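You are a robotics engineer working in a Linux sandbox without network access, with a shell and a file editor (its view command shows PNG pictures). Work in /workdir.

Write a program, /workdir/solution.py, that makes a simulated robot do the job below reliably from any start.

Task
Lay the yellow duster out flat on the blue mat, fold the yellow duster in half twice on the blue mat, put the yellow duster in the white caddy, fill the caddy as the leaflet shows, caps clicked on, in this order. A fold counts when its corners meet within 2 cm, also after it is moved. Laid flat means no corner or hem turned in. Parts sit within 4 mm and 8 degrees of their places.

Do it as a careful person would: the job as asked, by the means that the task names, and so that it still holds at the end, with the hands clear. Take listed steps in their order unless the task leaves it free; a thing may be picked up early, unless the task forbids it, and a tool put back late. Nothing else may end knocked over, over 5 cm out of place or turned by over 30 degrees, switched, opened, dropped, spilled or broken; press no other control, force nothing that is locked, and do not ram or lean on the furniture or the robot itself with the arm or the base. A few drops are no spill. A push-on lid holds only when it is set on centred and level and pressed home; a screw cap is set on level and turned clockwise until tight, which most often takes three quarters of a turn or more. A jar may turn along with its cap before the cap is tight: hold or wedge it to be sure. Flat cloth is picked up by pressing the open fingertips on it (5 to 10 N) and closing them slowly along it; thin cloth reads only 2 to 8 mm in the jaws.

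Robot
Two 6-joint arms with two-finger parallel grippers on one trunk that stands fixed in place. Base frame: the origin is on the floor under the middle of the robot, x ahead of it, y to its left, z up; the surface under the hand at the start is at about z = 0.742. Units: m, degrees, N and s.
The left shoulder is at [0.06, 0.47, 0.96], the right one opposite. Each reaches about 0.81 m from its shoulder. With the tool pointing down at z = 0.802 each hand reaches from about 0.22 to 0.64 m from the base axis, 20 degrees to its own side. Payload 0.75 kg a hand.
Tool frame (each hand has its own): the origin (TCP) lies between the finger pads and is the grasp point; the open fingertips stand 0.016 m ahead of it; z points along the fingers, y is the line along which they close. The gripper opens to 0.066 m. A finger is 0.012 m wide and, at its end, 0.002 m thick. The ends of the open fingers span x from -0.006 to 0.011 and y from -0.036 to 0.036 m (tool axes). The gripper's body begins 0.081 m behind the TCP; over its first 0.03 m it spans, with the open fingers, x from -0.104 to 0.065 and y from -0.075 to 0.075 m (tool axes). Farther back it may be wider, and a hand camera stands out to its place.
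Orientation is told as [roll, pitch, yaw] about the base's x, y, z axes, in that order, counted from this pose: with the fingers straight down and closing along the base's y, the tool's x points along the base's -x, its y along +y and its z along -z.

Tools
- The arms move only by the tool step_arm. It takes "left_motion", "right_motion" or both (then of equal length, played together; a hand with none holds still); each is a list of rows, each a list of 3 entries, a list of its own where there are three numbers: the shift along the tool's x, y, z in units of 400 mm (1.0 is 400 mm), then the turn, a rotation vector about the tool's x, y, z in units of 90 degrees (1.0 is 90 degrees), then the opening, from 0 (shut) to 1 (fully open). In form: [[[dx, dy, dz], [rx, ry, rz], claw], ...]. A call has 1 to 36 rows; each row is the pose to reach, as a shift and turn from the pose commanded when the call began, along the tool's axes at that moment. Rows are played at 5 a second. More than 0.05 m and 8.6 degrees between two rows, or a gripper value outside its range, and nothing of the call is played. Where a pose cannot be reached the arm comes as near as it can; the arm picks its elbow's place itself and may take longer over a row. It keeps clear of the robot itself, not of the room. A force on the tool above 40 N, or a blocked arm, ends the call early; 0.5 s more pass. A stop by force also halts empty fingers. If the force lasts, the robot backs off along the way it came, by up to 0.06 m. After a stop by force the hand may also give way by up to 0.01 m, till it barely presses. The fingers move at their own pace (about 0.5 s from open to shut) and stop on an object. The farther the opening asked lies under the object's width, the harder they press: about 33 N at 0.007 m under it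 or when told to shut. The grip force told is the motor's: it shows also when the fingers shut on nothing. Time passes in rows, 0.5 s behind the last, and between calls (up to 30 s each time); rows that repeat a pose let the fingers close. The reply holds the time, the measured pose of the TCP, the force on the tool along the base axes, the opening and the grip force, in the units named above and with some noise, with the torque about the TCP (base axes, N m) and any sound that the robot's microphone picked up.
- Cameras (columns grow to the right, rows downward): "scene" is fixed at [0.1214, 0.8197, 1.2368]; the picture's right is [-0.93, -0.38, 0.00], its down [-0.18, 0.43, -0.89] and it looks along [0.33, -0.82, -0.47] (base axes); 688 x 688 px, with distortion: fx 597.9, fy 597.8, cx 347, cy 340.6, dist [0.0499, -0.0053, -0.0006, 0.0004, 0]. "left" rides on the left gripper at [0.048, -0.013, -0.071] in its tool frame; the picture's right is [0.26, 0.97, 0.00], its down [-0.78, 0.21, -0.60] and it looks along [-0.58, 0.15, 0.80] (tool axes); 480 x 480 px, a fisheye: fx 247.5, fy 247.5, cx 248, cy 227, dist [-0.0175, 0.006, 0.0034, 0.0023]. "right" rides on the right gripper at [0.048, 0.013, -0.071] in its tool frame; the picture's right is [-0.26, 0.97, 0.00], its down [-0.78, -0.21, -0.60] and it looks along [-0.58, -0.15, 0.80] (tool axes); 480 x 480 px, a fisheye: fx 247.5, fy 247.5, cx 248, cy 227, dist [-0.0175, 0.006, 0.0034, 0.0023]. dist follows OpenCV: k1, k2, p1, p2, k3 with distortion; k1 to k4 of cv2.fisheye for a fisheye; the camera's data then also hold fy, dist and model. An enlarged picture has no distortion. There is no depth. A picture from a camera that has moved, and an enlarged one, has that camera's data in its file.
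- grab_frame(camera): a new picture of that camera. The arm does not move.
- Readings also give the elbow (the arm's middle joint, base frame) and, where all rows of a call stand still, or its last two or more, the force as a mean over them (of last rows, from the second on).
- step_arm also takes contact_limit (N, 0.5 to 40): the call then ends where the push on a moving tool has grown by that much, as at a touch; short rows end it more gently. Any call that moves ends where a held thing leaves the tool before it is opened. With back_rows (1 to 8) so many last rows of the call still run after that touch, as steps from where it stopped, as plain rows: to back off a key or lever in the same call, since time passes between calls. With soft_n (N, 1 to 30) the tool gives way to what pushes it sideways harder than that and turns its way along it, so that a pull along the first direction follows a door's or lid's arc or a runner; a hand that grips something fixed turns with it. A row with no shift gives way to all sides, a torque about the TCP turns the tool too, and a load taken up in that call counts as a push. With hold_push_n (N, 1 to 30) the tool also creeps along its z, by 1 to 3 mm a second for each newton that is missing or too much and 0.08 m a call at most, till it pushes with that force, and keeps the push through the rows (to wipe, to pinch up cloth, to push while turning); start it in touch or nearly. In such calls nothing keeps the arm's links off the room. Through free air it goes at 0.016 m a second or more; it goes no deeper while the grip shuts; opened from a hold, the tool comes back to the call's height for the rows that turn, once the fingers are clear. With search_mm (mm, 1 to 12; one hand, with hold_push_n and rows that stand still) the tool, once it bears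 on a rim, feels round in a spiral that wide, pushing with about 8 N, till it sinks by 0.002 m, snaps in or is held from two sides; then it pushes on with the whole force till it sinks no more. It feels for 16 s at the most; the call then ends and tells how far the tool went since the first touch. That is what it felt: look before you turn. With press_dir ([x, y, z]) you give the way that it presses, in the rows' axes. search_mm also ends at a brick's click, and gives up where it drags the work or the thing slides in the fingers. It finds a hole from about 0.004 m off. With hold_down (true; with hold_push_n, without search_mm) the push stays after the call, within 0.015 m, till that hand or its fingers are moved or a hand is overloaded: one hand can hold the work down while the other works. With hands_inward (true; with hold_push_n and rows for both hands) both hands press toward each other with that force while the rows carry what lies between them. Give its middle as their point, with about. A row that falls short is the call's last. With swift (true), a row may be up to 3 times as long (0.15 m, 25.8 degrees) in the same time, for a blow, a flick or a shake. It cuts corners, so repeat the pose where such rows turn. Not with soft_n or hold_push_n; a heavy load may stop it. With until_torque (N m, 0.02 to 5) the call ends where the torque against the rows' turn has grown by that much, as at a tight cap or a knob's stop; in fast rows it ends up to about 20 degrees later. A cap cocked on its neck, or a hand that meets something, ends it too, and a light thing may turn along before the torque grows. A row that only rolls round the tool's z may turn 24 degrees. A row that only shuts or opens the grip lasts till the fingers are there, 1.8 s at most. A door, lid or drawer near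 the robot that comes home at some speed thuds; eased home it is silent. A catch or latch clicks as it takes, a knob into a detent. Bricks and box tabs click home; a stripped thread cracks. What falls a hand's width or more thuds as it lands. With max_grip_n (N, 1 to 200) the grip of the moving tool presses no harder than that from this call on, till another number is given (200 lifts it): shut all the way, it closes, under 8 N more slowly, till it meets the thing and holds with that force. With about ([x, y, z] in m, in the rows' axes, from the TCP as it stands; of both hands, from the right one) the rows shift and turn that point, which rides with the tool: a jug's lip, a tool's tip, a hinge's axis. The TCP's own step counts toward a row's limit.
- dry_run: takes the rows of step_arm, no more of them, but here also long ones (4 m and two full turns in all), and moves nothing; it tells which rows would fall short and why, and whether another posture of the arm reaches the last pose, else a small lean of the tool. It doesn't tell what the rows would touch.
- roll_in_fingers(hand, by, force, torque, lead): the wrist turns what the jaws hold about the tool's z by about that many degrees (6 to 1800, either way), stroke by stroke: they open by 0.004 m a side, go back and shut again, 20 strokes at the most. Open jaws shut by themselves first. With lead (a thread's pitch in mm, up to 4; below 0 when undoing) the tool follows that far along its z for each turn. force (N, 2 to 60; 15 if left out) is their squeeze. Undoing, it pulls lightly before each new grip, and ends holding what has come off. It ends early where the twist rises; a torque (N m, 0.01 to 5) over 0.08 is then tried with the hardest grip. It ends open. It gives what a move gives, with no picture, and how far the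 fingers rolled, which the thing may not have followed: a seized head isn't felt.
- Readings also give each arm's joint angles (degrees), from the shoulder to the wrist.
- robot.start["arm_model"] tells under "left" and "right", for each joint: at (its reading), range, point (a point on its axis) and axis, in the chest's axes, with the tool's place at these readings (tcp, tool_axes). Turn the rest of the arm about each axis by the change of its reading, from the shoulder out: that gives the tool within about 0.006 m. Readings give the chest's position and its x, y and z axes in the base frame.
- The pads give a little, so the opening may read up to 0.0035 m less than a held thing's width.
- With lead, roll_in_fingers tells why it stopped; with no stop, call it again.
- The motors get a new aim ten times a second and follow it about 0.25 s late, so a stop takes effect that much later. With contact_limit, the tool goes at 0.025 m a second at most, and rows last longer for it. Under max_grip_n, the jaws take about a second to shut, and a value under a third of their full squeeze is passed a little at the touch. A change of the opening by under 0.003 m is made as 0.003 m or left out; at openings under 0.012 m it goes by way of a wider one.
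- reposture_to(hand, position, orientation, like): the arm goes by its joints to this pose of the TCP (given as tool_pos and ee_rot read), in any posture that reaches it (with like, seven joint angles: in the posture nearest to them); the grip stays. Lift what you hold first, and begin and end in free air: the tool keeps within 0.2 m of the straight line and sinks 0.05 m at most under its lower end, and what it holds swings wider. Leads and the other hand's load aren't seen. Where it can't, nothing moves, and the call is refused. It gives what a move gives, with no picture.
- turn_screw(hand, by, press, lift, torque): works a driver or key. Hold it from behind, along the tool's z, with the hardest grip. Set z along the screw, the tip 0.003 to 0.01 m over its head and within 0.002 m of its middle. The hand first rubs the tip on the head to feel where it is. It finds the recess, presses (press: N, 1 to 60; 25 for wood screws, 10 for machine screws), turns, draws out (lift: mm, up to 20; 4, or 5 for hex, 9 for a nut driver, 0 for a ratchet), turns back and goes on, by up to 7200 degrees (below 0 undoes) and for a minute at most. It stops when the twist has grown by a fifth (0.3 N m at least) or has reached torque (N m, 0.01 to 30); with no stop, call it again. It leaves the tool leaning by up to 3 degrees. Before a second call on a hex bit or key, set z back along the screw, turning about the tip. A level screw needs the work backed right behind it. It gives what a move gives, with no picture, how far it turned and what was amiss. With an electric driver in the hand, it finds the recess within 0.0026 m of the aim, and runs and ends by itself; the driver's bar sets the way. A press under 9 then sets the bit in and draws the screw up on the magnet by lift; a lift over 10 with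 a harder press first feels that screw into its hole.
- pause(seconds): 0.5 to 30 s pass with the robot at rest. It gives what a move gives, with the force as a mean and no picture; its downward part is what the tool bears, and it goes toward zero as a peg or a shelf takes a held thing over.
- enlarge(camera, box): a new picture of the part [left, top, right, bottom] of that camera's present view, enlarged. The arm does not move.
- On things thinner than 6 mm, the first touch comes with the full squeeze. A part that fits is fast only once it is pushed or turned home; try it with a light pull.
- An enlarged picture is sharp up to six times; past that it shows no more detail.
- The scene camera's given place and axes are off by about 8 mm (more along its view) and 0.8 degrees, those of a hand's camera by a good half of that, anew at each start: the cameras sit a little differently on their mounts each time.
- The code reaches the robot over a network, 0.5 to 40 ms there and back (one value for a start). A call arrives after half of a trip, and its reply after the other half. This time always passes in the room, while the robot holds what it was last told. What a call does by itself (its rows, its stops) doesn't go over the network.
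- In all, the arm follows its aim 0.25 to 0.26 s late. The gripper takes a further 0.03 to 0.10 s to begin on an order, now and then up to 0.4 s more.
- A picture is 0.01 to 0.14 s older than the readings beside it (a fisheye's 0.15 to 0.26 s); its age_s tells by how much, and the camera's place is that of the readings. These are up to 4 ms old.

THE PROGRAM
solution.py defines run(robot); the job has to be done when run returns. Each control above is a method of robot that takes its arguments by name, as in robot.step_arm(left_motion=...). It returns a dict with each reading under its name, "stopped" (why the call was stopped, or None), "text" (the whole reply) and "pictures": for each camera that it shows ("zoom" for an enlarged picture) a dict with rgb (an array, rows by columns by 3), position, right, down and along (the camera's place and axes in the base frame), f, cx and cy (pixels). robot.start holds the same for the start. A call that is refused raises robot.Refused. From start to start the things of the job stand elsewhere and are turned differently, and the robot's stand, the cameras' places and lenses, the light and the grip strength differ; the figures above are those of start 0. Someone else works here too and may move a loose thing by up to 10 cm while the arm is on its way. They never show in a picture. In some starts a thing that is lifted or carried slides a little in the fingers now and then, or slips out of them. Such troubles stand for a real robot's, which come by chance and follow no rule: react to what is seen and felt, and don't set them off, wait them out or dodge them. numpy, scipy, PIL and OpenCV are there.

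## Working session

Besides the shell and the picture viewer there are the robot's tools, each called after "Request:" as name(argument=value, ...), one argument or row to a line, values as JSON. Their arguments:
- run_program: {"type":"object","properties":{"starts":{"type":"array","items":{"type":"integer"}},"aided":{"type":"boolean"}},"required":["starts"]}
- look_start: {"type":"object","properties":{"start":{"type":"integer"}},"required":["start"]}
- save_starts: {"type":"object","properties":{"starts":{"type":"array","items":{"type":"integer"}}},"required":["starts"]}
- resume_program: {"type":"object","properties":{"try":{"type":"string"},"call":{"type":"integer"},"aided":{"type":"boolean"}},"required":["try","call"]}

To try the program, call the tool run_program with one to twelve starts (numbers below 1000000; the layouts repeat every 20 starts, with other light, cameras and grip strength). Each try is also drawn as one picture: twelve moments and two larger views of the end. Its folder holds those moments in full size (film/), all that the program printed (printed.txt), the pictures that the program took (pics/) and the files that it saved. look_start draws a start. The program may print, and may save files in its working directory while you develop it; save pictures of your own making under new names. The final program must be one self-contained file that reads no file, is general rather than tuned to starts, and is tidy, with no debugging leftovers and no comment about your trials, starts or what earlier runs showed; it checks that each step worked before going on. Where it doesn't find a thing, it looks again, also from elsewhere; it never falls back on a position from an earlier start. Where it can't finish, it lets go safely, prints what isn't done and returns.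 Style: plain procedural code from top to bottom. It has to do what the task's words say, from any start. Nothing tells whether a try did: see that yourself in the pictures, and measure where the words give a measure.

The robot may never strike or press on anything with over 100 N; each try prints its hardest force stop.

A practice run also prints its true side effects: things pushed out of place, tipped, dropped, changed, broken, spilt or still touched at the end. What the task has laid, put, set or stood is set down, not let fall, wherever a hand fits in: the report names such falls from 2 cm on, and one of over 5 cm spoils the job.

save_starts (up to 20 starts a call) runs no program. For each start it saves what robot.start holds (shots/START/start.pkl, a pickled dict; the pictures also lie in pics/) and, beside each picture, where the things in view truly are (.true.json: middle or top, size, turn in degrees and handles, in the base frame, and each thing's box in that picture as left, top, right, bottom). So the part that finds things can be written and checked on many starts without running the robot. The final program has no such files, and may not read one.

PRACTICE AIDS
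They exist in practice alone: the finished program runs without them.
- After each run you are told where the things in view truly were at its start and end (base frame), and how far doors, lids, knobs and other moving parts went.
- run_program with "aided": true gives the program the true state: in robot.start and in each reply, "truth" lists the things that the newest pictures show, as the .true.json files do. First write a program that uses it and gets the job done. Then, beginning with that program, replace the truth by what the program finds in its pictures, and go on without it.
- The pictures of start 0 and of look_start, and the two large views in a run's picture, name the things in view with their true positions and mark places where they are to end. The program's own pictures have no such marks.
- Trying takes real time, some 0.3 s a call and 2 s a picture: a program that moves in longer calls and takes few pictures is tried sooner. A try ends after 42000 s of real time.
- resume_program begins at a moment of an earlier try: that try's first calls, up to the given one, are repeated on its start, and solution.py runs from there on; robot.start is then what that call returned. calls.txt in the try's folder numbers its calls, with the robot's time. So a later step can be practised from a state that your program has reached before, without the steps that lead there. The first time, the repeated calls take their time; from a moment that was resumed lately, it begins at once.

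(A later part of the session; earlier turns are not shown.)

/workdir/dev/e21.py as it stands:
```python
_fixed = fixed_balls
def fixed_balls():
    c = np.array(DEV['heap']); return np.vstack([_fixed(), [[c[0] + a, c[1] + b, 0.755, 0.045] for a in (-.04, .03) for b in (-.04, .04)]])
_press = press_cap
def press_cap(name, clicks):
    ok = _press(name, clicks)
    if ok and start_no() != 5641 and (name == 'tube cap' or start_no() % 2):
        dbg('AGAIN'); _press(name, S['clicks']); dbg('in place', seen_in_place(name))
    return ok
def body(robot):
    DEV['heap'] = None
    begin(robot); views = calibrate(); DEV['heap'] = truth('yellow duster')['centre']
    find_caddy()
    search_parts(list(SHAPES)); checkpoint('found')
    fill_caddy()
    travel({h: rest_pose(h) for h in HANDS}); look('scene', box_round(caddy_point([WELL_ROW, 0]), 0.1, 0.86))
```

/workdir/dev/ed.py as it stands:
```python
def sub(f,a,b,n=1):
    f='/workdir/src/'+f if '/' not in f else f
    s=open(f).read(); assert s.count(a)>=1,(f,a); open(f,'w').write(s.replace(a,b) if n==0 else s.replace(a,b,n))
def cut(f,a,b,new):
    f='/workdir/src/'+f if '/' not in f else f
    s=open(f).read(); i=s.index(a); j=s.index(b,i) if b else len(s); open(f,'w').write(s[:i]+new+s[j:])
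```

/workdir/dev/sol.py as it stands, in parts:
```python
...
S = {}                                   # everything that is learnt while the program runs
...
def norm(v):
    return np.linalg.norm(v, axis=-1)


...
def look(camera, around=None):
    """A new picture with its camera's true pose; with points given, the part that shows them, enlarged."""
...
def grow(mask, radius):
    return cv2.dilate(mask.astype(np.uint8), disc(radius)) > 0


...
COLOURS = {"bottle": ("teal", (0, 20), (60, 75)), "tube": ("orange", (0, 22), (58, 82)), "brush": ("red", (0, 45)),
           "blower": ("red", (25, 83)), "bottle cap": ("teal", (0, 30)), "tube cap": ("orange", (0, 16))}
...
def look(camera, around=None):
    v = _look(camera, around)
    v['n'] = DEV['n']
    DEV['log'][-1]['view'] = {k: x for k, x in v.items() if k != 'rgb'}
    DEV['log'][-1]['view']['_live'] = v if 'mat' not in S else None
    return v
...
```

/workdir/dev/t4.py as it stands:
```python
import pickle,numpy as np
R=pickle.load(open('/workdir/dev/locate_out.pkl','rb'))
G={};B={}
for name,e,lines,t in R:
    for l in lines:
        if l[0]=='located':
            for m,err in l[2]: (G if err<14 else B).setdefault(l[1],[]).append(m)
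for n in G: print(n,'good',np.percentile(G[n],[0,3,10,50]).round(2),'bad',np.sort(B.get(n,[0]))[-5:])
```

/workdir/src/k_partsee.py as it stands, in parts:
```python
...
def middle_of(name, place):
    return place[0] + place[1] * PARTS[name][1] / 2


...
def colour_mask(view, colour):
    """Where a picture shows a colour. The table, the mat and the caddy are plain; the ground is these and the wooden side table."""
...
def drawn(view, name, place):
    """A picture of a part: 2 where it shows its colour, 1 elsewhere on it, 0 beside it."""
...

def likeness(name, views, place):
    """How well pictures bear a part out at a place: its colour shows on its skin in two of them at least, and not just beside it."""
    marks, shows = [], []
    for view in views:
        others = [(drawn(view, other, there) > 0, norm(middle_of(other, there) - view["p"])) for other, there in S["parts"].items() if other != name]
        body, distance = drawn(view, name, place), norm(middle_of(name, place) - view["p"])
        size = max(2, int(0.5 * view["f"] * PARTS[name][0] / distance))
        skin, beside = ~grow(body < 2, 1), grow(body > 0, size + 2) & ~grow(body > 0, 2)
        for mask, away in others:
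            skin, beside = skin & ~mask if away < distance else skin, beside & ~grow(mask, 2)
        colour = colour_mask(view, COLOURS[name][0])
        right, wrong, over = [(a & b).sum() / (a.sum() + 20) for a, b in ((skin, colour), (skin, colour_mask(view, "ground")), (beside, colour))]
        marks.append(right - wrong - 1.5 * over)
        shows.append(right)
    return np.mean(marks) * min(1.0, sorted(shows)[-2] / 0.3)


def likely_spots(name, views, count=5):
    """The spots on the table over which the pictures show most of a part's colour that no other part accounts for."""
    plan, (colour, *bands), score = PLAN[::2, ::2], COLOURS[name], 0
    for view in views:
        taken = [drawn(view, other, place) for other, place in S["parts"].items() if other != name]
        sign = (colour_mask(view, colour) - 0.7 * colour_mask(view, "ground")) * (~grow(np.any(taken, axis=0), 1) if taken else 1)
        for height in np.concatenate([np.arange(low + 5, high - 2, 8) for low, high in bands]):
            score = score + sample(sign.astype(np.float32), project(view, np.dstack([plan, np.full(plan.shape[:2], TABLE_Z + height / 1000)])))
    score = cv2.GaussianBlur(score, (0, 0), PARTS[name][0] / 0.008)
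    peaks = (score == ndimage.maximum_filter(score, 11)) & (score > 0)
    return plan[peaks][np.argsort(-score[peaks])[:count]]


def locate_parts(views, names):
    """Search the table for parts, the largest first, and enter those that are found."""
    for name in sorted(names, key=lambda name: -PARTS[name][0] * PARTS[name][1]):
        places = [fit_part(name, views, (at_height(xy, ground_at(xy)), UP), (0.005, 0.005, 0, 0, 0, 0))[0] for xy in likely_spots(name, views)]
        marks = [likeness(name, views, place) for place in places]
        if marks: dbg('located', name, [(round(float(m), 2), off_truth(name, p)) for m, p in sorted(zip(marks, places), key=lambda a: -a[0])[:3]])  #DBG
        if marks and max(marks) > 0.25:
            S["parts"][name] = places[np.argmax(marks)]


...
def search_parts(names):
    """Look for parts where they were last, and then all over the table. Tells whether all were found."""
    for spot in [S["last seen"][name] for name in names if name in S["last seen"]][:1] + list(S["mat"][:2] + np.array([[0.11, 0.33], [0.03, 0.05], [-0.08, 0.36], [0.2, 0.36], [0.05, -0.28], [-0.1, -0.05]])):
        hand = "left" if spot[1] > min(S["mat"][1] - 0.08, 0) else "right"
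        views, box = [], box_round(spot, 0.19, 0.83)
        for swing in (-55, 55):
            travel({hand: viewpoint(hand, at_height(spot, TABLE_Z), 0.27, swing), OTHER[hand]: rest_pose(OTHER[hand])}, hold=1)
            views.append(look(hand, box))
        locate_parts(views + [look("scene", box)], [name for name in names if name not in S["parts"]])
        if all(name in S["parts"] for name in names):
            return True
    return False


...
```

View /workdir/v/a.png

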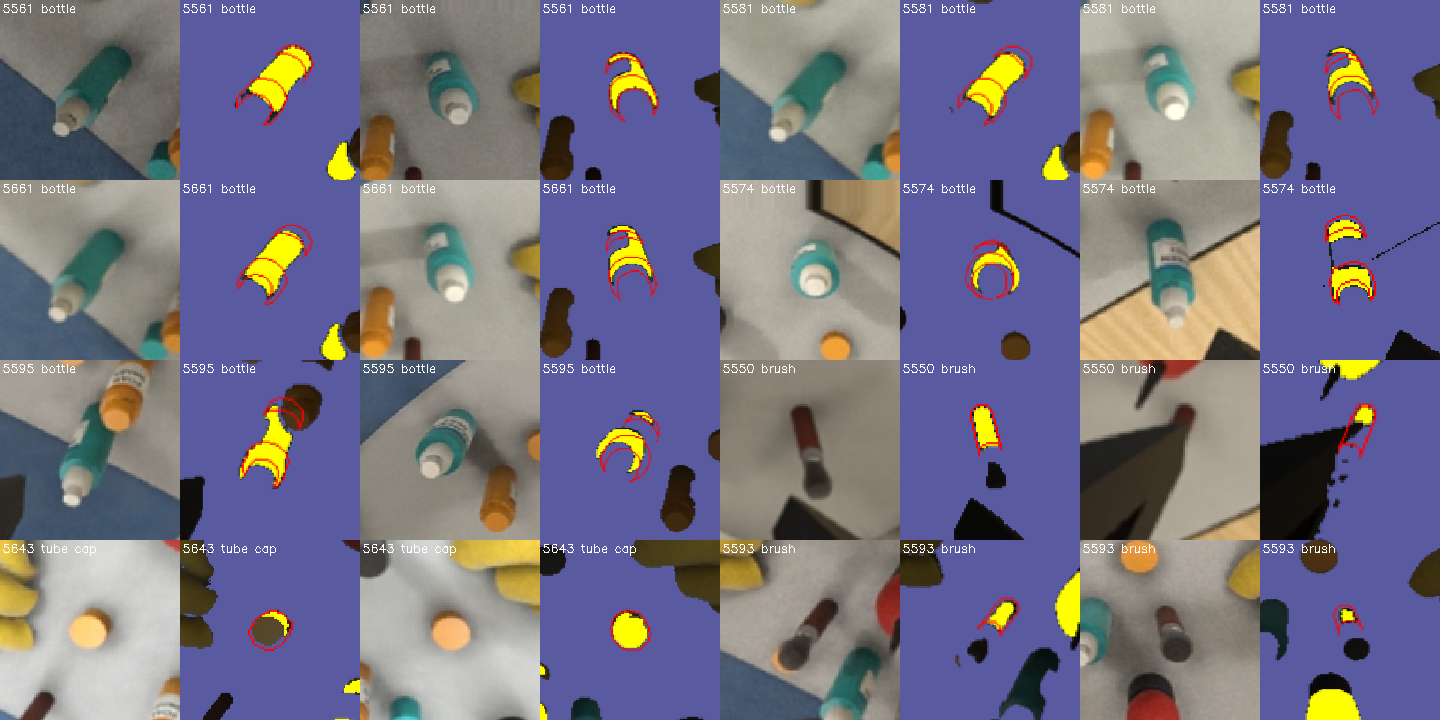

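```bash
cd /workdir; PYTHONPATH=dev python3 - <<'E'
from ed import *
cut('k_partsee.py','def likeness','def likely_spots','''def likeness(name, views, place):
    """How well pictures bear a part out at a place: its colour shows on its skin in two of them at least, and not just beside it."""
    marks, shows = [], []
    for view in views:
        body, distance = drawn(view, name, place), norm(middle_of(name, place) - view["p"])
        colour, slack = colour_mask(view, COLOURS[name][0]), int(0.003 * view["f"] / distance) + 1
        skin, beside = body == 2, grow(body > 0, 3 * slack) & ~grow(body > 0, slack)
        for other, there in S["parts"].items():
            free = ~grow(drawn(view, other, there) > 0, slack)
            skin, beside = skin & free if norm(middle_of(other, there) - view["p"]) < distance else skin, beside & free
        about = grow(colour, slack)
        right, wrong, over = [(a & b).sum() / (a.sum() + 20) for a, b in ((skin, about), (skin, colour_mask(view, "ground") & ~about), (beside, colour))]
        marks.append(right - wrong - 2 * over)
        shows.append(right)
    return sum(marks) / max(2, sum(max(mark, -mark, 0.0) > 0.1 for mark in marks)) * min(1.0, sorted(shows)[-2] / 0.4)


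''')
sub('k_partsee.py','sum(max(mark, -mark, 0.0) > 0.1 for mark in marks)','sum(abs(mark) > 0.1 for mark in marks)')
sub('k_partsee.py','max(marks) > 0.25','max(marks) > 0.4')
sub('k_partsee.py','''        taken = [drawn(view, other, place) for other, place in S["parts"].items() if other != name]
        sign =''','''        taken = [drawn(view, other, place) for other, place in S["parts"].items()]
        sign =''')
sub('k_partsee.py','for swing in (-55, 55):','for swing in (-55, 0, 55):')
sub('k_partsee.py','locate_parts(views + [look("scene", box)], ','locate_parts(views, ')
E
python3 build.py dev/e21.py;  time OMP_NUM_THREADS=1 python3 dev/run_locate.py | cut -c1-220; python3 dev/t4.py; grep -n "search_parts\|locate_parts" src/*.py
```

```text
044_start5303 {'brush': None} [('brush', [(0.0, 3)])]
044_start5338 {'blower': None} [('blower', [(0.0, 4), (0.0, 445), (0.0, 424)])]
045_start5523 {'brush': None} [('brush', [(0.0, 1)])]
045_start5538 {'blower': None} [('blower', [(0.0, 5)])]
061_start5563 {'brush': None} [('brush', [(0.0, 4), (0.0, 12), (0.0, 256)]), ('brush', [(0.0, 2), (0.0, 299), (0.0, 477)])]
061_start5574 {'tube': None} [('tube', [(0.01, 397), (0.0, 4), (0.0, 71)])]
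061_start5578 {'blower': None} [('blower', [(0.0, 13)])]
062_start5581 {'bottle': None} [('bottle', [(0.35, 8), (-0.11, 107)])]
062_start5583 {'brush': None} [('brush', [(0.0, 3), (0.0, 211)])]
062_start5591 {'bottle cap': None} [('bottle cap', [(0.0, 2), (-0.0, 576)])]
062_start5593 {'tube cap': None} [('tube cap', [(0.3, 2), (0.0, 846), (0.0, 424)])]
062_start5598 {'blower': None} [('blower', [(0.0, 10)])]
062_start5599 {'brush': None} [('brush', [(0.0, 2)])]
063_start5602 {'tube cap': None} [('tube cap', [(0.33, 7), (0.04, 171), (0.0, 458)])]
063_start5603 {'brush': None} [('brush', [(0.0, 2)])]
063_start5618 {'blower': None} [('blower', [(0.0, 6), (0.0, 518), (0.0, 446)])]
063_start5638 {'blower': None} [('blower', [(0.0, 1)])]
064_start5643 {'brush': None} [('brush', [(0.0, 1)]), ('brush', [(0.0, 1)])]
064_start5659 {'brush': None} [('brush', [(0.0, 2)])]
065_start5663 {'brush': None} [('brush', [(0.0, 4)])]
065_start5671 {'bottle cap': None, 'tube cap': None} [('bottle cap', [(0.0, 1), (-0.0, 576)]), ('tube cap', [(0.0, 527), (0.0, 480), (0.0, 195)])]
065_start5674 {'tube': None} [('tube', [(0.0, 2), (0.0, 697), (-0.0, 84)]), ('tube', [(0.0, 763), (0.0, 659)])]
065_start5679 {'brush': None} [('brush', [(0.0, 2)])]
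504 missing 24 wrong 0 mean time 1.7
blower good [0.   0.   0.96 0.98] bad [0. 0. 0. 0. 0.]
bottle good [0.04 0.1  0.43 0.93] bad [0.03 0.07 0.07 0.07 0.07]
tube good [0.   0.72 0.87 0.94] bad [0.01 0.04 0.04 0.06 0.07]
brush good [0.   0.   0.   0.85] bad [0. 0. 0. 0. 0.]
bottle cap good [0.   0.73 0.91 0.95] bad [ 0.   -0.    0.   -0.    0.54]
tube cap good [0.3  0.61 0.87 0.93] bad [0.07 0.08 0.09 0.09 0.49]
src/k_partsee.py:178:def locate_parts(views, names):
src/k_partsee.py:200:def search_parts(names):
src/k_partsee.py:208:        locate_parts(views, [name for name in names if name not in S["parts"]])
src/l_partdo.py:236:            if name in S["parts"] or search_parts([name]):
src/l_partdo.py:468:        if missing and not search_parts(missing) and name not in S["parts"]:
src/m_main.py:21:        search_parts(list(SHAPES))
real	1m12.368s
user	2m9.642s
sys	0m11.344s
```

```bash
cd /workdir && ls && wc -l src/*.py && cat build.py
```

```text
build.py
dev
mont.py
peeks.py
pics
runs
shots
snaps.py
solution.py
src
start0
v
    31 src/a_head.py
   162 src/b_kin.py
   203 src/c_motion.py
   143 src/d_camera.py
   149 src/e_calib.py
   101 src/f_clear.py
   218 src/g_clothsee.py
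   283 src/h_clothdo.py
   190 src/i_unfold.py
   428 src/j_fold.py
   297 src/k_partsee.py
   489 src/l_partdo.py
    33 src/m_main.py
  2727 total
import sys, glob
# build.py [experiment.py]: concatenates src/*.py (+ devtools + experiment) into solution.py
code=''.join(open(f).read() for f in sorted(glob.glob('/workdir/src/*.py')))
lib=code+open('/workdir/dev/devtools.py').read()
open('/workdir/dev/sol.py','w').write(lib)
if len(sys.argv)>1: code=lib+'\n'+open(sys.argv[1]).read()+'\ndef run(robot):\n    dev_run(robot, body)\n'
else:
    import re
    code=re.sub(r'(?m)^.*#DBG\n','',code).rstrip()+'\n'
compile(code,'solution.py','exec')
open('/workdir/solution.py','w').write(code)
```

```bash
cd /workdir && cat src/l_partdo.py
```

```text
# ---------------------------------------------------------------- handling the parts

# The usual and the greatest height of the grip on each part, and its force.
HOLD = {"bottle": (0.056, 0.066, 24), "tube": (0.054, 0.066, 24), "brush": (0.042, 0.048, 24), "blower": (0.050, 0.056, 15),
        "bottle cap": (0.019, 0.019, 15), "tube cap": (0.0115, 0.0115, 15)}
CAP_ON = {"bottle cap": ("bottle", 0.075), "tube cap": ("tube", 0.072)}      # what a cap goes on, and how high its rim then sits
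WELL_DEPTH = RIM_Z - FLOOR_Z


def clearance(balls, without=()):
    """The least distance from some balls to the parts, the caddy and what is fixed."""
    local = (balls[:, :2] - S["caddy"][:2]) @ turn_z(S["caddy"][2])[:2, :2]
    beside = np.maximum(np.abs(local - [0.035, 0]) - [0.141, 0.106], 0)
    gaps = [gap(balls, fixed_balls())] + [(off_part(name, place, balls[:, :3]) - balls[:, 3]).min()
                                          for name, place in S["parts"].items() if name not in without]
    return min(gaps + [(norm(np.c_[beside, np.maximum(balls[:, 2] - RIM_Z, 0)]) - balls[:, 3]).min()])


def above_table(goal):
    body = hand_balls(*goal)
    return (body[:, 2] - body[:, 3])[body[:, 3] > 0.022].min() > TABLE_Z + 0.003


def loose_opening(name, play=0.018):
    return min(JAW, 2 * PARTS[name][0] + play)


def grip_pose(name, place, grip):
    """The open hand round a part. A grip is a heading, a lean from the part's axis, and how far toward the fingertips the axis runs."""
    heading, tilt, ahead = grip
    R = rotvec(unit(np.cross(UP, place[1])) * np.arccos(np.clip(place[1][2], -1, 1))) @ facing(heading, tilt)
    return place[0] + HOLD[name][int(ahead > 0.01)] * place[1] - R @ [0.002, 0, ahead], R, loose_opening(name)


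def backed(goal, by, up=0.0):
    return goal[0] - by * goal[1][:, 2] + up * UP, goal[1], goal[2]


def hover_over(name, goal):
    """Drawn back from a grip so far that the fingertips are above the part."""
    return backed(goal, 0.03, max(0.015, PARTS[name][1] - HOLD[name][0] + 0.024 - 0.03 * -goal[1][2, 2]))


def grip_cost(hand, name, place, grip, play=0.018):
    """How awkward a grip on a part in some place is, or None if it cannot be had."""
    goal = grip_pose(name, place, grip)[:2] + (loose_opening(name, play),)
    way = [goal, backed(goal, 0.012, 0.015), hover_over(name, goal), raised(goal, 0.04)]
    if not all(reachable(hand, *point[:2], -0.004) for point in way):
        return None
    clear = min(clearance(fine_balls(*point), [name, CAP_ON.get(name, [None])[0] if place[0][2] > RIM_Z else None]) for point in way)
    if clear < 0.003 or not above_table(goal):
        return None
    strain = (not reachable(hand, *goal[:2], 0.015)) + 4 * (not reachable(hand, *goal[:2], 0.002))
    return 2 * max(0, 1 - clear / 0.016) ** 2 + 0.5 * strain + (wrap(grip[0] - bearing(hand, place[0])) / 80) ** 2


def best_heading(hand, name, place, tilt, ahead, play=0.018, swings=(0, -15, 15, -30, 30, -45, 45, -60, 60, -80, 80)):
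    """The cheapest grip with a given lean, as (cost, grip), or None."""
    best = None
    for swing in swings:
        if best is not None and best[0] <= (swing / 80) ** 2:
            break
        grip = (bearing(hand, place[0]) + swing, tilt, ahead)
        cost = grip_cost(hand, name, place, grip, play)
        if cost is not None and (best is None or cost < best[0]):
            best = cost, grip
    return best


def plan_move(hand, name, targets, play=0.018):
    """How a hand can take a part to one of some places: (cost, grip to take it, place, grip there), or None."""
    best = None
    kinds = [(((tilt - 25) / 30) ** 2 + 100 * (ahead - 0.002), tilt, ahead)
             for tilt in np.arange(5, 66, 5) for ahead in ((0.009,) if name in CAP_ON else (0.002, 0.011))]
    for cost, tilt, ahead in sorted(kinds):
        taking = None if best is not None and best[0] < cost else best_heading(hand, name, S["parts"][name], tilt, ahead)
        for target in targets if taking else []:
            putting = best_heading(hand, name, target, tilt, ahead, play, *([(0, -25, 25)] if len(targets) > 1 else []))
            if putting:
                if best is None or cost + taking[0] + putting[0] < best[0]:
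                    best = cost + taking[0] + putting[0], taking[1], target, putting[1]
                break
    return best


def part_box(name, place, margin=0.012):
    """Points round a part, with a margin."""
    ends = [place[0], place[0] + PARTS[name][1] * place[1]]
    return np.array([end + (PARTS[name][0] + margin) * step for end in ends for step in np.vstack([np.eye(3), -np.eye(3)])])


def refit(name, views, place, spread, axes=np.eye(3), least=0.75):
    """Fit a part in two rounds. Returns its place, or None if it is not about there."""
    for gate, scale in ((0.012, 1.0), (0.004, 0.5)):
        place, share = fit_part(name, views, place, scale * np.array(spread), gate, axes)
    dbg('refit', name, len(views), round(share, 2), off_truth(name, place))  #DBG
    return place if share > least else None


def check_part(hand, name):
    """Measure a standing part anew from close by. Tells whether it is still about there."""
    place = refit(name, [look(hand, part_box(name, S["parts"][name], 0.02))], S["parts"][name], (0.006, 0.006, 0.0003, 0, 0, 0))
    if place is None:
        forget(name)
    else:
        S["parts"][name] = place
    return place is not None


def forget(name):
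    S["last seen"][name] = S["parts"].pop(name)[0][:2]


def holds_part(hand, name):
    thinnest = 0.012 if name == "brush" else 1.5 * PARTS[name][0]
    return thinnest < width(hand) < 2 * PARTS[name][0] + 0.004


def take_part(hand, name, grip):
    """Look at a part from close by, and grip it. Returns its place in the tool's frame, or None."""
    travel({hand: hover_over(name, grip_pose(name, S["parts"][name], grip)), OTHER[hand]: rest_pose(OTHER[hand])}, hold=1)
    if not check_part(hand, name):
        return None
    place = S["parts"][name]
    goal = grip_pose(name, place, grip)
    stopped = move({hand: [hover_over(name, goal), backed(goal, 0.012, 0.015), raised(goal, 0.003 if name in CAP_ON else 0)]}, step=0.02)
    if not stopped:
        settle([hand], 0.001, 2, 0 if name in CAP_ON else 0.002)
        if name in CAP_ON:
            move({hand: goal})
        set_jaws({hand: 0.0}, hold=1, max_grip_n=HOLD[name][2])
    dbg('gripped', name, np.round(grip, 3), width(hand), S['reply'][hand + '_grip_force'], (miss(hand) * 1000).round(1))  #DBG
    if stopped or not holds_part(hand, name):
        release(hand, name)
        forget(name)
        return None
    forget(name)
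    p, R = pose(hand)
    return R.T @ (place[0] - p) * [1, 0, 1], unit(R.T @ place[1] * [1, 0, 1])


def release(hand, name, play=0.018):
    """Open the fingers slowly, and draw them back from a part."""
    S["aim"][hand] = (*S["aim"][hand][:2], width(hand))
    set_jaws({hand: max(width(hand) + 0.004, loose_opening(name, play))}, rows=2)
    move({hand: [backed(S["aim"][hand], 0.012, 0.015), hover_over(name, S["aim"][hand])]}, step=0.02, hold=1)


def held_place(held, tool):
    return tool[0] + tool[1] @ held[0], tool[1] @ held[1]


def pose_for(held, place, R):
    """The pose, with axes near R, in which a held part has some place."""
    axis = R @ held[1]
    R = rotvec(unit(np.cross(axis, place[1])) * np.arccos(np.clip(axis @ place[1], -1, 1))) @ R
    return place[0] - R @ held[0], R, 0.0


def low_way(hand, name, held, goal):
    """Waypoints that take a held part to a pose, as low as clears everything, so that it comes to no harm if it slips."""
    start, ways = S["aim"][hand], []
    turns = [end[0][:2] + radius * direction(a) for end in (start, goal) for radius in (0.07, 0.13) for a in range(0, 360, 45)]
    for height in (0.014, 0.045, 0.07, 0.1, 0.135):
        first, last = [raised(end, max(0.0, TABLE_Z + height - held_place(held, end)[0][2])) for end in (start, goal)]
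        for xy in [(first[0][:2] + last[0][:2]) / 2] + turns:
            legs = norm(xy - first[0][:2]), norm(xy - last[0][:2])
            turn = blend(first, last, legs[0] / (sum(legs) + 1e-6))
            turn = at_height(xy, turn[0][2] + TABLE_Z + height - held_place(held, turn)[0][2]), *turn[1:]
            climb = max(0.0, last[0][2] - turn[0][2])
            ways.append((height + 0.2 * sum(legs) + 2 * climb * legs[1], [first, turn, raised(turn, climb), last]))

    def room(tool):
        skin = rings_of(name, held_place(held, tool), 8).reshape(-1, 3)
        return clearance(np.vstack([np.c_[skin, np.zeros(len(skin))], fine_balls(*tool[:2], width(hand))]))

    least = min(room(start), room(goal)) - 0.001
    for _, way in sorted(ways, key=lambda way: way[0]):
        passed = [blend(a, b, t) for a, b in zip(way, way[1:]) for t in np.linspace(1, 0, int(norm(a[0] - b[0]) / 0.015) + 2)]
        if all(reachable(hand, *tool[:2], -0.004) and room(tool) > min(0.012, least + 0.15 * min(norm(tool[0] - start[0]), norm(tool[0] - goal[0])))
               for tool in passed):
            dbg('carry', [(held_place(held, w)[0] - [0, 0, TABLE_Z]).round(3).tolist() for w in way])  #DBG
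            return way + [goal]
    dbg('carry high')  #DBG
    return [first] + glide(hand, first, last) + [goal]


def carry_part(hand, name, held, goal):
    """Take a held part to a pose. Tells whether it is still held; if not, notes where it was lost."""
    for attempt in range(3):
        if not holds_part(hand, name):
            break
        stopped = move({hand: low_way(hand, name, held, goal)}, step=0.025, hold=1)
        S["last seen"][name] = held_place(held, pose(hand))[0][:2]
        if not stopped:
            return holds_part(hand, name)
    return False


def measure_held(hand, name, held, views, doubt=1.0):
    """How a part sits in the fingers now, or None if it is not there. It may have swivelled between them."""
    p, R = views[0]["tool"]
    spread = doubt * np.array([0.005, 0.001 * len(views), 0.005, 1, 2 if name in CAP_ON else 6, 1])
    for swivel in (0, 15, -15, 30, -30, 45, -45, 60, -60) if holds_part(hand, name) else ():
        place = refit(name, views, held_place(held, (p, R @ rotvec([0, np.radians(swivel), 0]))), spread, R, 0.9 if swivel else 0.75)
        if place is not None:
            dbg('held', name, swivel, ((R.T @ (place[0] - p) - held[0]) * 1000).round(1).tolist(), np.degrees(R.T @ place[1] - held[1]).round(1).tolist(), width(hand))  #DBG
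            return R.T @ (place[0] - p), R.T @ place[1]
    return None


def free_spots(name, near):
    """Places on the mat that are away from the other parts, the nearest to a point first."""
    others = [place[0][:2] for other, place in S["parts"].items() if other != name] + [np.zeros(2)]
    spots = [S["mat"][:2] + [x, y] for x in np.arange(-0.17, 0.16, 0.035) for y in np.arange(-0.17, 0.18, 0.035)]
    return [(at_height(xy, MAT_Z), UP) for xy in sorted(spots, key=lambda xy: norm(xy - near[:2])) if norm(others - xy).min() > 0.09]


def spots_beside_mat(name, views, avoid):
    """Bare places on the table to the left of the mat that are away from the other parts and from a point."""
    others = [place[0][:2] for other, place in S["parts"].items() if other != name]
    spots = [S["mat"][:2] + [x, MAT_HALF[1] + y] for y in np.arange(0.07, 0.2, 0.02) for x in np.arange(-0.05, 0.26, 0.02)]
    room = [min(norm(np.array(others + [np.zeros(2)]) - xy).min(), norm(avoid - xy) - 0.07, 0.1) for xy in spots]
    bare = [max(sample(colour_mask(view, "plain").astype(np.float32), project(view, box_round(xy, 0.03, TABLE_Z))[None]).mean() for view in views) for xy in spots]
    return [(at_height(spots[i], TABLE_Z), UP) for i in np.argsort(np.negative(room), kind="stable") if room[i] > 0.055 and bare[i] > 0.9]


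def clear_mat(views, avoid):
    """Stand aside what is on the mat."""
    for name in SHAPES:
        for attempt in range(3):
            if name in S["parts"] and not on_mat(S["parts"][name][0][:2], 0.01):
                break
            if name in S["parts"] or search_parts([name]):
                plan = plan_move("left", name, spots_beside_mat(name, views, avoid)[:25])
                dbg('clear', name, plan and (round(plan[0], 2), np.round(plan[1], 3), plan[2][0].round(3)))  #DBG
                if plan and on_mat(S["parts"][name][0][:2], 0.01):
                    set_down("left", name, plan)


def lower(hand, goal, step=0.004):
    """Go down to a pose, and once more by what friction has held the hand back."""
    stopped = move({hand: goal}, step=step)
    if not stopped and miss(hand)[2] < -0.003:
        settle([hand], tries=1)


def fits(hand, name, goal):
    """Tells whether a hand that holds a part can take a pose."""
    balls = fine_balls(*goal[:2], loose_opening(name, 0.004))
    return reachable(hand, *goal[:2], -0.004) and above_table(goal) and clearance(balls, CAP_ON.get(name, ())) > 0.002


def stand(hand, name, held, choices):
    """Stand a held part in the first that will do of some places, each with tool axes, or of the free ones. Tells whether it stands."""
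    for attempt in range(3):
        here, R = held_place(held, pose(hand))[0], pose_for(held, (UP, UP), pose(hand)[1])[1]
        spare = [(place, turn_z(bearing(hand, place[0]) + swing - yaw_of(R)) @ R) for place in free_spots(name, here) for swing in (0, 40, -40)]
        target, R = next(((place, R) for place, R in choices + spare if fits(hand, name, pose_for(held, place, R))), spare[0])
        if not carry_part(hand, name, held, raised(pose_for(held, target, R), 0.012)):
            continue
        held = measure_held(hand, name, held, [look(hand, part_box(name, held_place(held, pose(hand)), 0.025))]) or held
        goal = pose_for(held, target, R)
        if attempt == 2 or fits(hand, name, goal):
            move({hand: raised(goal, 0.012)}, step=0.01)
            lower(hand, raised(goal, -0.002))
            dbg('stood', (miss(hand) * 1000).round(1))  #DBG
            S["parts"][name] = target
            break
    release(hand, name)
    return name in S["parts"] and check_part(hand, name)


def set_down(hand, name, plan):
    """Take a part and stand it somewhere else. Tells whether it stands there."""
    _, taking, target, putting = plan
    held = take_part(hand, name, taking)
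    return held is not None and stand(hand, name, held, [(target, grip_pose(name, target, putting)[1])])


def place_in_caddy(name):
    if name in CAP_ON:
        foot, axis = S["parts"][CAP_ON[name][0]]
        return foot + CAP_ON[name][1] * axis, axis
    return well_floor(name), UP


def side_pose(target):
    """A pose from which the left hand sees a point beside the right one, across that one's own view."""
    heading = bearing("left", target)
    for distance in np.arange(0.17, 0.6, 0.02):
        R = facing(heading, 45)
        p = target - distance * at_height(direction(heading), -0.4)
        if reachable("left", p, R, 0.01) and arms_gap((p, R, JAW), S["aim"]["right"]) > 0.05 and clearance(hand_balls(p, R, JAW)) > 0.02:
            return p, R, JAW
    return rest_pose("left")


def well_in_view(name, view):
    """The place of a well's floor as a picture shows it, or None. The right hand's pictures keep track of the caddy."""
    caddy, score = fit_caddy([view], S["caddy"], WELLS, [(0.002, 6, 0, 0), (0.001, 2, 2, 1), (0.0005, 2, 1, 1)])
    foot = at_height(caddy[:2] + turn_z(caddy[2])[:2, :2] @ [WELL_ROW, WELLS[name][0]], caddy[3] - WELL_DEPTH)
    dbg('well', name, view['camera'], round(score, 1), ((foot - well_floor(name)) * 1000).round(1).tolist())  #DBG
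    if score > 2.5 and view["camera"] == "right":
        shift_caddy(caddy)
    return (foot, UP) if score > 2.5 else None


def sight(name, held, doubt):
    """Look at the part in the right hand, and at what it goes into or onto, with both hands' cameras.

    Returns how it is held and the place it has to go to; each is None if it is not seen."""
    place = held_place(held, pose("right"))
    below, height = CAP_ON.get(name, (None, 0))
    box = np.vstack([part_box(name, place), part_box(below, S["parts"][below]) if below else box_round(well_floor(name), 0.045, RIM_Z)])
    views = [look(hand, box) for hand in ("right", "left")]
    if below:
        S["parts"][name] = place
        found = [refit(below, [view], S["parts"][below], (0.004, 0.004, 0.0015, 0.7, 0.7, 0)) for view in views]
        S["parts"][below] = (at_height(found[0][0] + height * found[0][1], FLOOR_Z), UP) if found[0] else S["parts"][below]
        del S["parts"][name]
    else:
        found = [well_in_view(name, view) for view in views]
    targets = [there and (there[0] + height * there[1], UP) for there in found]
    if all(targets):
        S["side shift"] = targets[0][0] - targets[1][0]
    views[1]["p"] = views[1]["p"] + S["side shift"]
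    return measure_held("right", name, held, views, doubt), targets[0]


def way_in(name, held, R):
    """Steps into a part's place, each a shift from there and an axis.

    A part dips one edge of its foot past the rim, moves up to the wall on that side, and straightens as it goes down."""
    mouth = PARTS[CAP_ON[name][0]][1] - CAP_ON[name][1] if name in CAP_ON else WELL_DEPTH
    if name == "bottle cap":
        return [((mouth + 0.006) * UP, UP), (-0.001 * UP, UP)]
    for lean, side in ((18, -1), (18, 1), (13, -1), (13, 1), (8, -1), (8, 1), (0, 1)):
        slant = side * np.tan(np.radians(lean)) * at_height(direction(yaw_of(R)), 0)
        way = [(aside * (-slant if name in CAP_ON else slant) + (mouth + height) * UP, unit(UP + share * slant))
               for aside, height, share in ((-0.007, PARTS[name][0] * norm(slant) + 0.005, 1), (-0.007, -0.001, 1), (0.006, -0.002, 1),
                                            (0.005, -0.006, 0.5), (0.002, -0.011, 0))]
        if all(fits("right", name, step_pose(held, place_in_caddy(name), step, R)) for step in way):
            break
    dbg('way in', lean, side)  #DBG
    return way


def step_pose(held, target, step, R):
    return pose_for(held, (target[0] + step[0], step[1]), R)


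def line_up(name, held, R):
    """Bring the held part to the start of its way in. Returns how it is held, its place or None, and the way."""
    for attempt in range(3):
        now, target = sight(name, held, 0.5 if attempt else 1.0)
        held = now or held
        way = way_in(name, held, R)
        if now is None or target is None or not fits("right", name, pose_for(held, target, R)):
            return held, None, way
        off = held_place(held, pose("right"))[0] - target[0] - way[0][0]
        dbg('line', (off * 1000).round(1).tolist(), 'truly', true_off(name))  #DBG
        if norm(off[:2]) < 0.0018 and abs(off[2]) < 0.004:
            break
        goal = step_pose(held, target, way[0], R)
        if abs(off[2]) > 0.004 or attempt == 0:
            move({"right": [raised(goal, max(0, off[2])), goal]}, step=0.005, turn=4)
        S["aim"]["right"] = goal
        settle(["right"], 0.0008, 3, 0.002)
    return held, target, way


def enter(name, held, target, way, R):
    """Follow the way in, and go down to the floor of the well. Tells whether nothing held the hand up."""
    for steps in filter(len, (way[1:3], way[3:])):
        stopped = move({"right": [step_pose(held, target, step, R) for step in steps]}, step=0.003, turn=3)
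        dbg('entered', (miss('right') * 1000).round(1), S['reply']['right_force'], true_off(name))  #DBG
    if stopped or miss("right")[2] < -0.0058:
        return False
    if name in WELLS:
        target = well_in_view(name, look("right", box_round(well_floor(name), 0.08, RIM_Z))) or target
        lower("right", raised(pose_for(held, target, R), -0.001), 0.006)
        dbg('bottomed', (miss('right') * 1000).round(1), true_off(name))  #DBG
    return miss("right")[2] > -0.009 and holds_part("right", name)


def seen_in_place(name):
    views = [look(hand, part_box(name, S["parts"][name], 0.02)) for hand in HANDS]
    views[0]["p"] = views[0]["p"] + S["side shift"]
    return refit(name, views, S["parts"][name], (0.002, 0.002, 0.0005, 0.5, 0.5, 0), least=0.65) is not None


def bring(name, plan):
    """Take a part to its place in the caddy; if that fails, stand it back on the mat. Tells whether it is seen in its place."""
    _, taking, target, putting = plan
    held, R = take_part("right", name, taking), grip_pose(name, target, putting)[1]
    if held is None:
        return False
    for attempt in range(3):
        start = step_pose(held, place_in_caddy(name), way_in(name, held, R)[0], R)
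        if not fits("right", name, start) or not carry_part("right", name, held, raised(start, 0.011)):
            break
        travel({"left": side_pose(held_place(held, start)[0])}, hold=1)
        held, target, way = line_up(name, held, R)
        if target is None:
            break
        if enter(name, held, target, way, R):
            S["parts"][name] = place_in_caddy(name)
            release("right", name, 0.012)
            if not seen_in_place(name):
                forget(name)
            return name in S["parts"]
        move({"right": raised(step_pose(held, target, (way[0][0], UP), R), 0.011)}, step=0.01)
    dbg('BACK')  #DBG
    travel({"left": rest_pose("left")})
    stand("right", name, held, [])
    find_caddy()
    return False


def press_cap(name, clicks):
    """Push a cap home with the shut fingertips, step by step and at last firmly. Tells whether a click has been heard since there were so many."""
    for firm in (22, 32, 40):
        if S["clicks"] > clicks:
            break
        top = S["parts"][name][0] + (PARTS[name][1] + 0.002) * UP
        heading = bearing("right", top)
        R = facing(heading, least_tilt("right", [top, top + 0.04 * UP], heading, 60, 0.008, 7.5) or 45)
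        goal = top - R @ [0.0065, 0, 0.016], R, 0.0
        move({"right": [raised(goal, 0.04), raised(goal, 0.006)]}, step=0.015)
        settle(["right"], 0.001, 3, 0.002)
        for force in (10, 18, 26, 33, 40, 46):
            stopped = move({"right": pressed("right", goal, force)}, step=0.004)
            dbg('pushed', force, ((goal[0] - pose('right')[0]) * 1000).round(1), S['reply']['right_force'], S['clicks'] - clicks)  #DBG
            if stopped or S["clicks"] > clicks or (goal[0] - pose("right")[0])[2] > 0.01:
                break
            if force == 46 or norm(S["reply"]["right_force"]) > 31:
                follow({"right": [pressed("right", goal, force + firm)]}, hold=1)
                dbg('shoved', force + firm, ((goal[0] - pose('right')[0]) * 1000).round(1), S['reply']['right_force'], S['clicks'] - clicks, S['reply']['text'][:300])  #DBG
                break
        move({"right": goal}, step=0.01)
        move({"right": backed((*goal[:2], JAW), 0.03, 0.02)}, step=0.02, hold=1)
        dbg('capped', S['clicks'] - clicks, true_off(name), true_off(CAP_ON[name][0]))  #DBG
    return S["clicks"] > clicks


def hand_over(name):
    """Let the left hand stand a part where the right one reaches it, or first whatever is in its way."""
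    shoulder, there = S["shoulder"]["right"][:2], S["parts"][name][0]
    reach = np.clip(norm(caddy_point([WELL_ROW, 0.08]) - shoulder), 0.56, 0.66)
    near = [other for other, place in S["parts"].items() if other not in S["stowed"] and norm(place[0] - there) < 0.15]
    for other in sorted(near, key=lambda other: norm(S["parts"][other][0] - there)):
        spots = [place for place in free_spots(other, S["parts"][other][0]) if abs(norm(place[0][:2] - shoulder) - reach) < 0.05]
        plan = plan_move("left", other, spots) if other == name or ground_at(S["parts"][other][0]) < MAT_Z else None
        dbg('plan left', other, plan and (round(plan[0], 2), np.round(plan[1], 3), plan[2][0].round(3)))  #DBG
        if plan:
            set_down("left", other, plan)
            return
    forget(name)


def stow(name):
    """Put one part in its place in the caddy. Tells whether it is there."""
    for attempt in range(8):
        missing = [other for other in SHAPES if other not in S["parts"] and (other == name or attempt == 1)]
        if missing and not search_parts(missing) and name not in S["parts"]:
            return False
        plan, clicks = plan_move("right", name, [place_in_caddy(name)], 0.012), S["clicks"]
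        dbg('plan right', name, plan and (round(plan[0], 2), np.round(plan[1], 3), np.round(plan[3], 3)))  #DBG
        if plan is None:
            hand_over(name)
        elif bring(name, plan):
            if name in WELLS or press_cap(name, clicks):
                return True
            if seen_in_place(name):
                return False
            forget(name)
    return False


def fill_caddy():
    """Stand the parts in their wells and put the caps on, in the leaflet's order."""
    for name in SHAPES:
        if not stow(name):
            raise GiveUp("the %s is not in its place" % name)
        S["stowed"].add(name)
        checkpoint(name.replace(' ', ''))  #DBG
```

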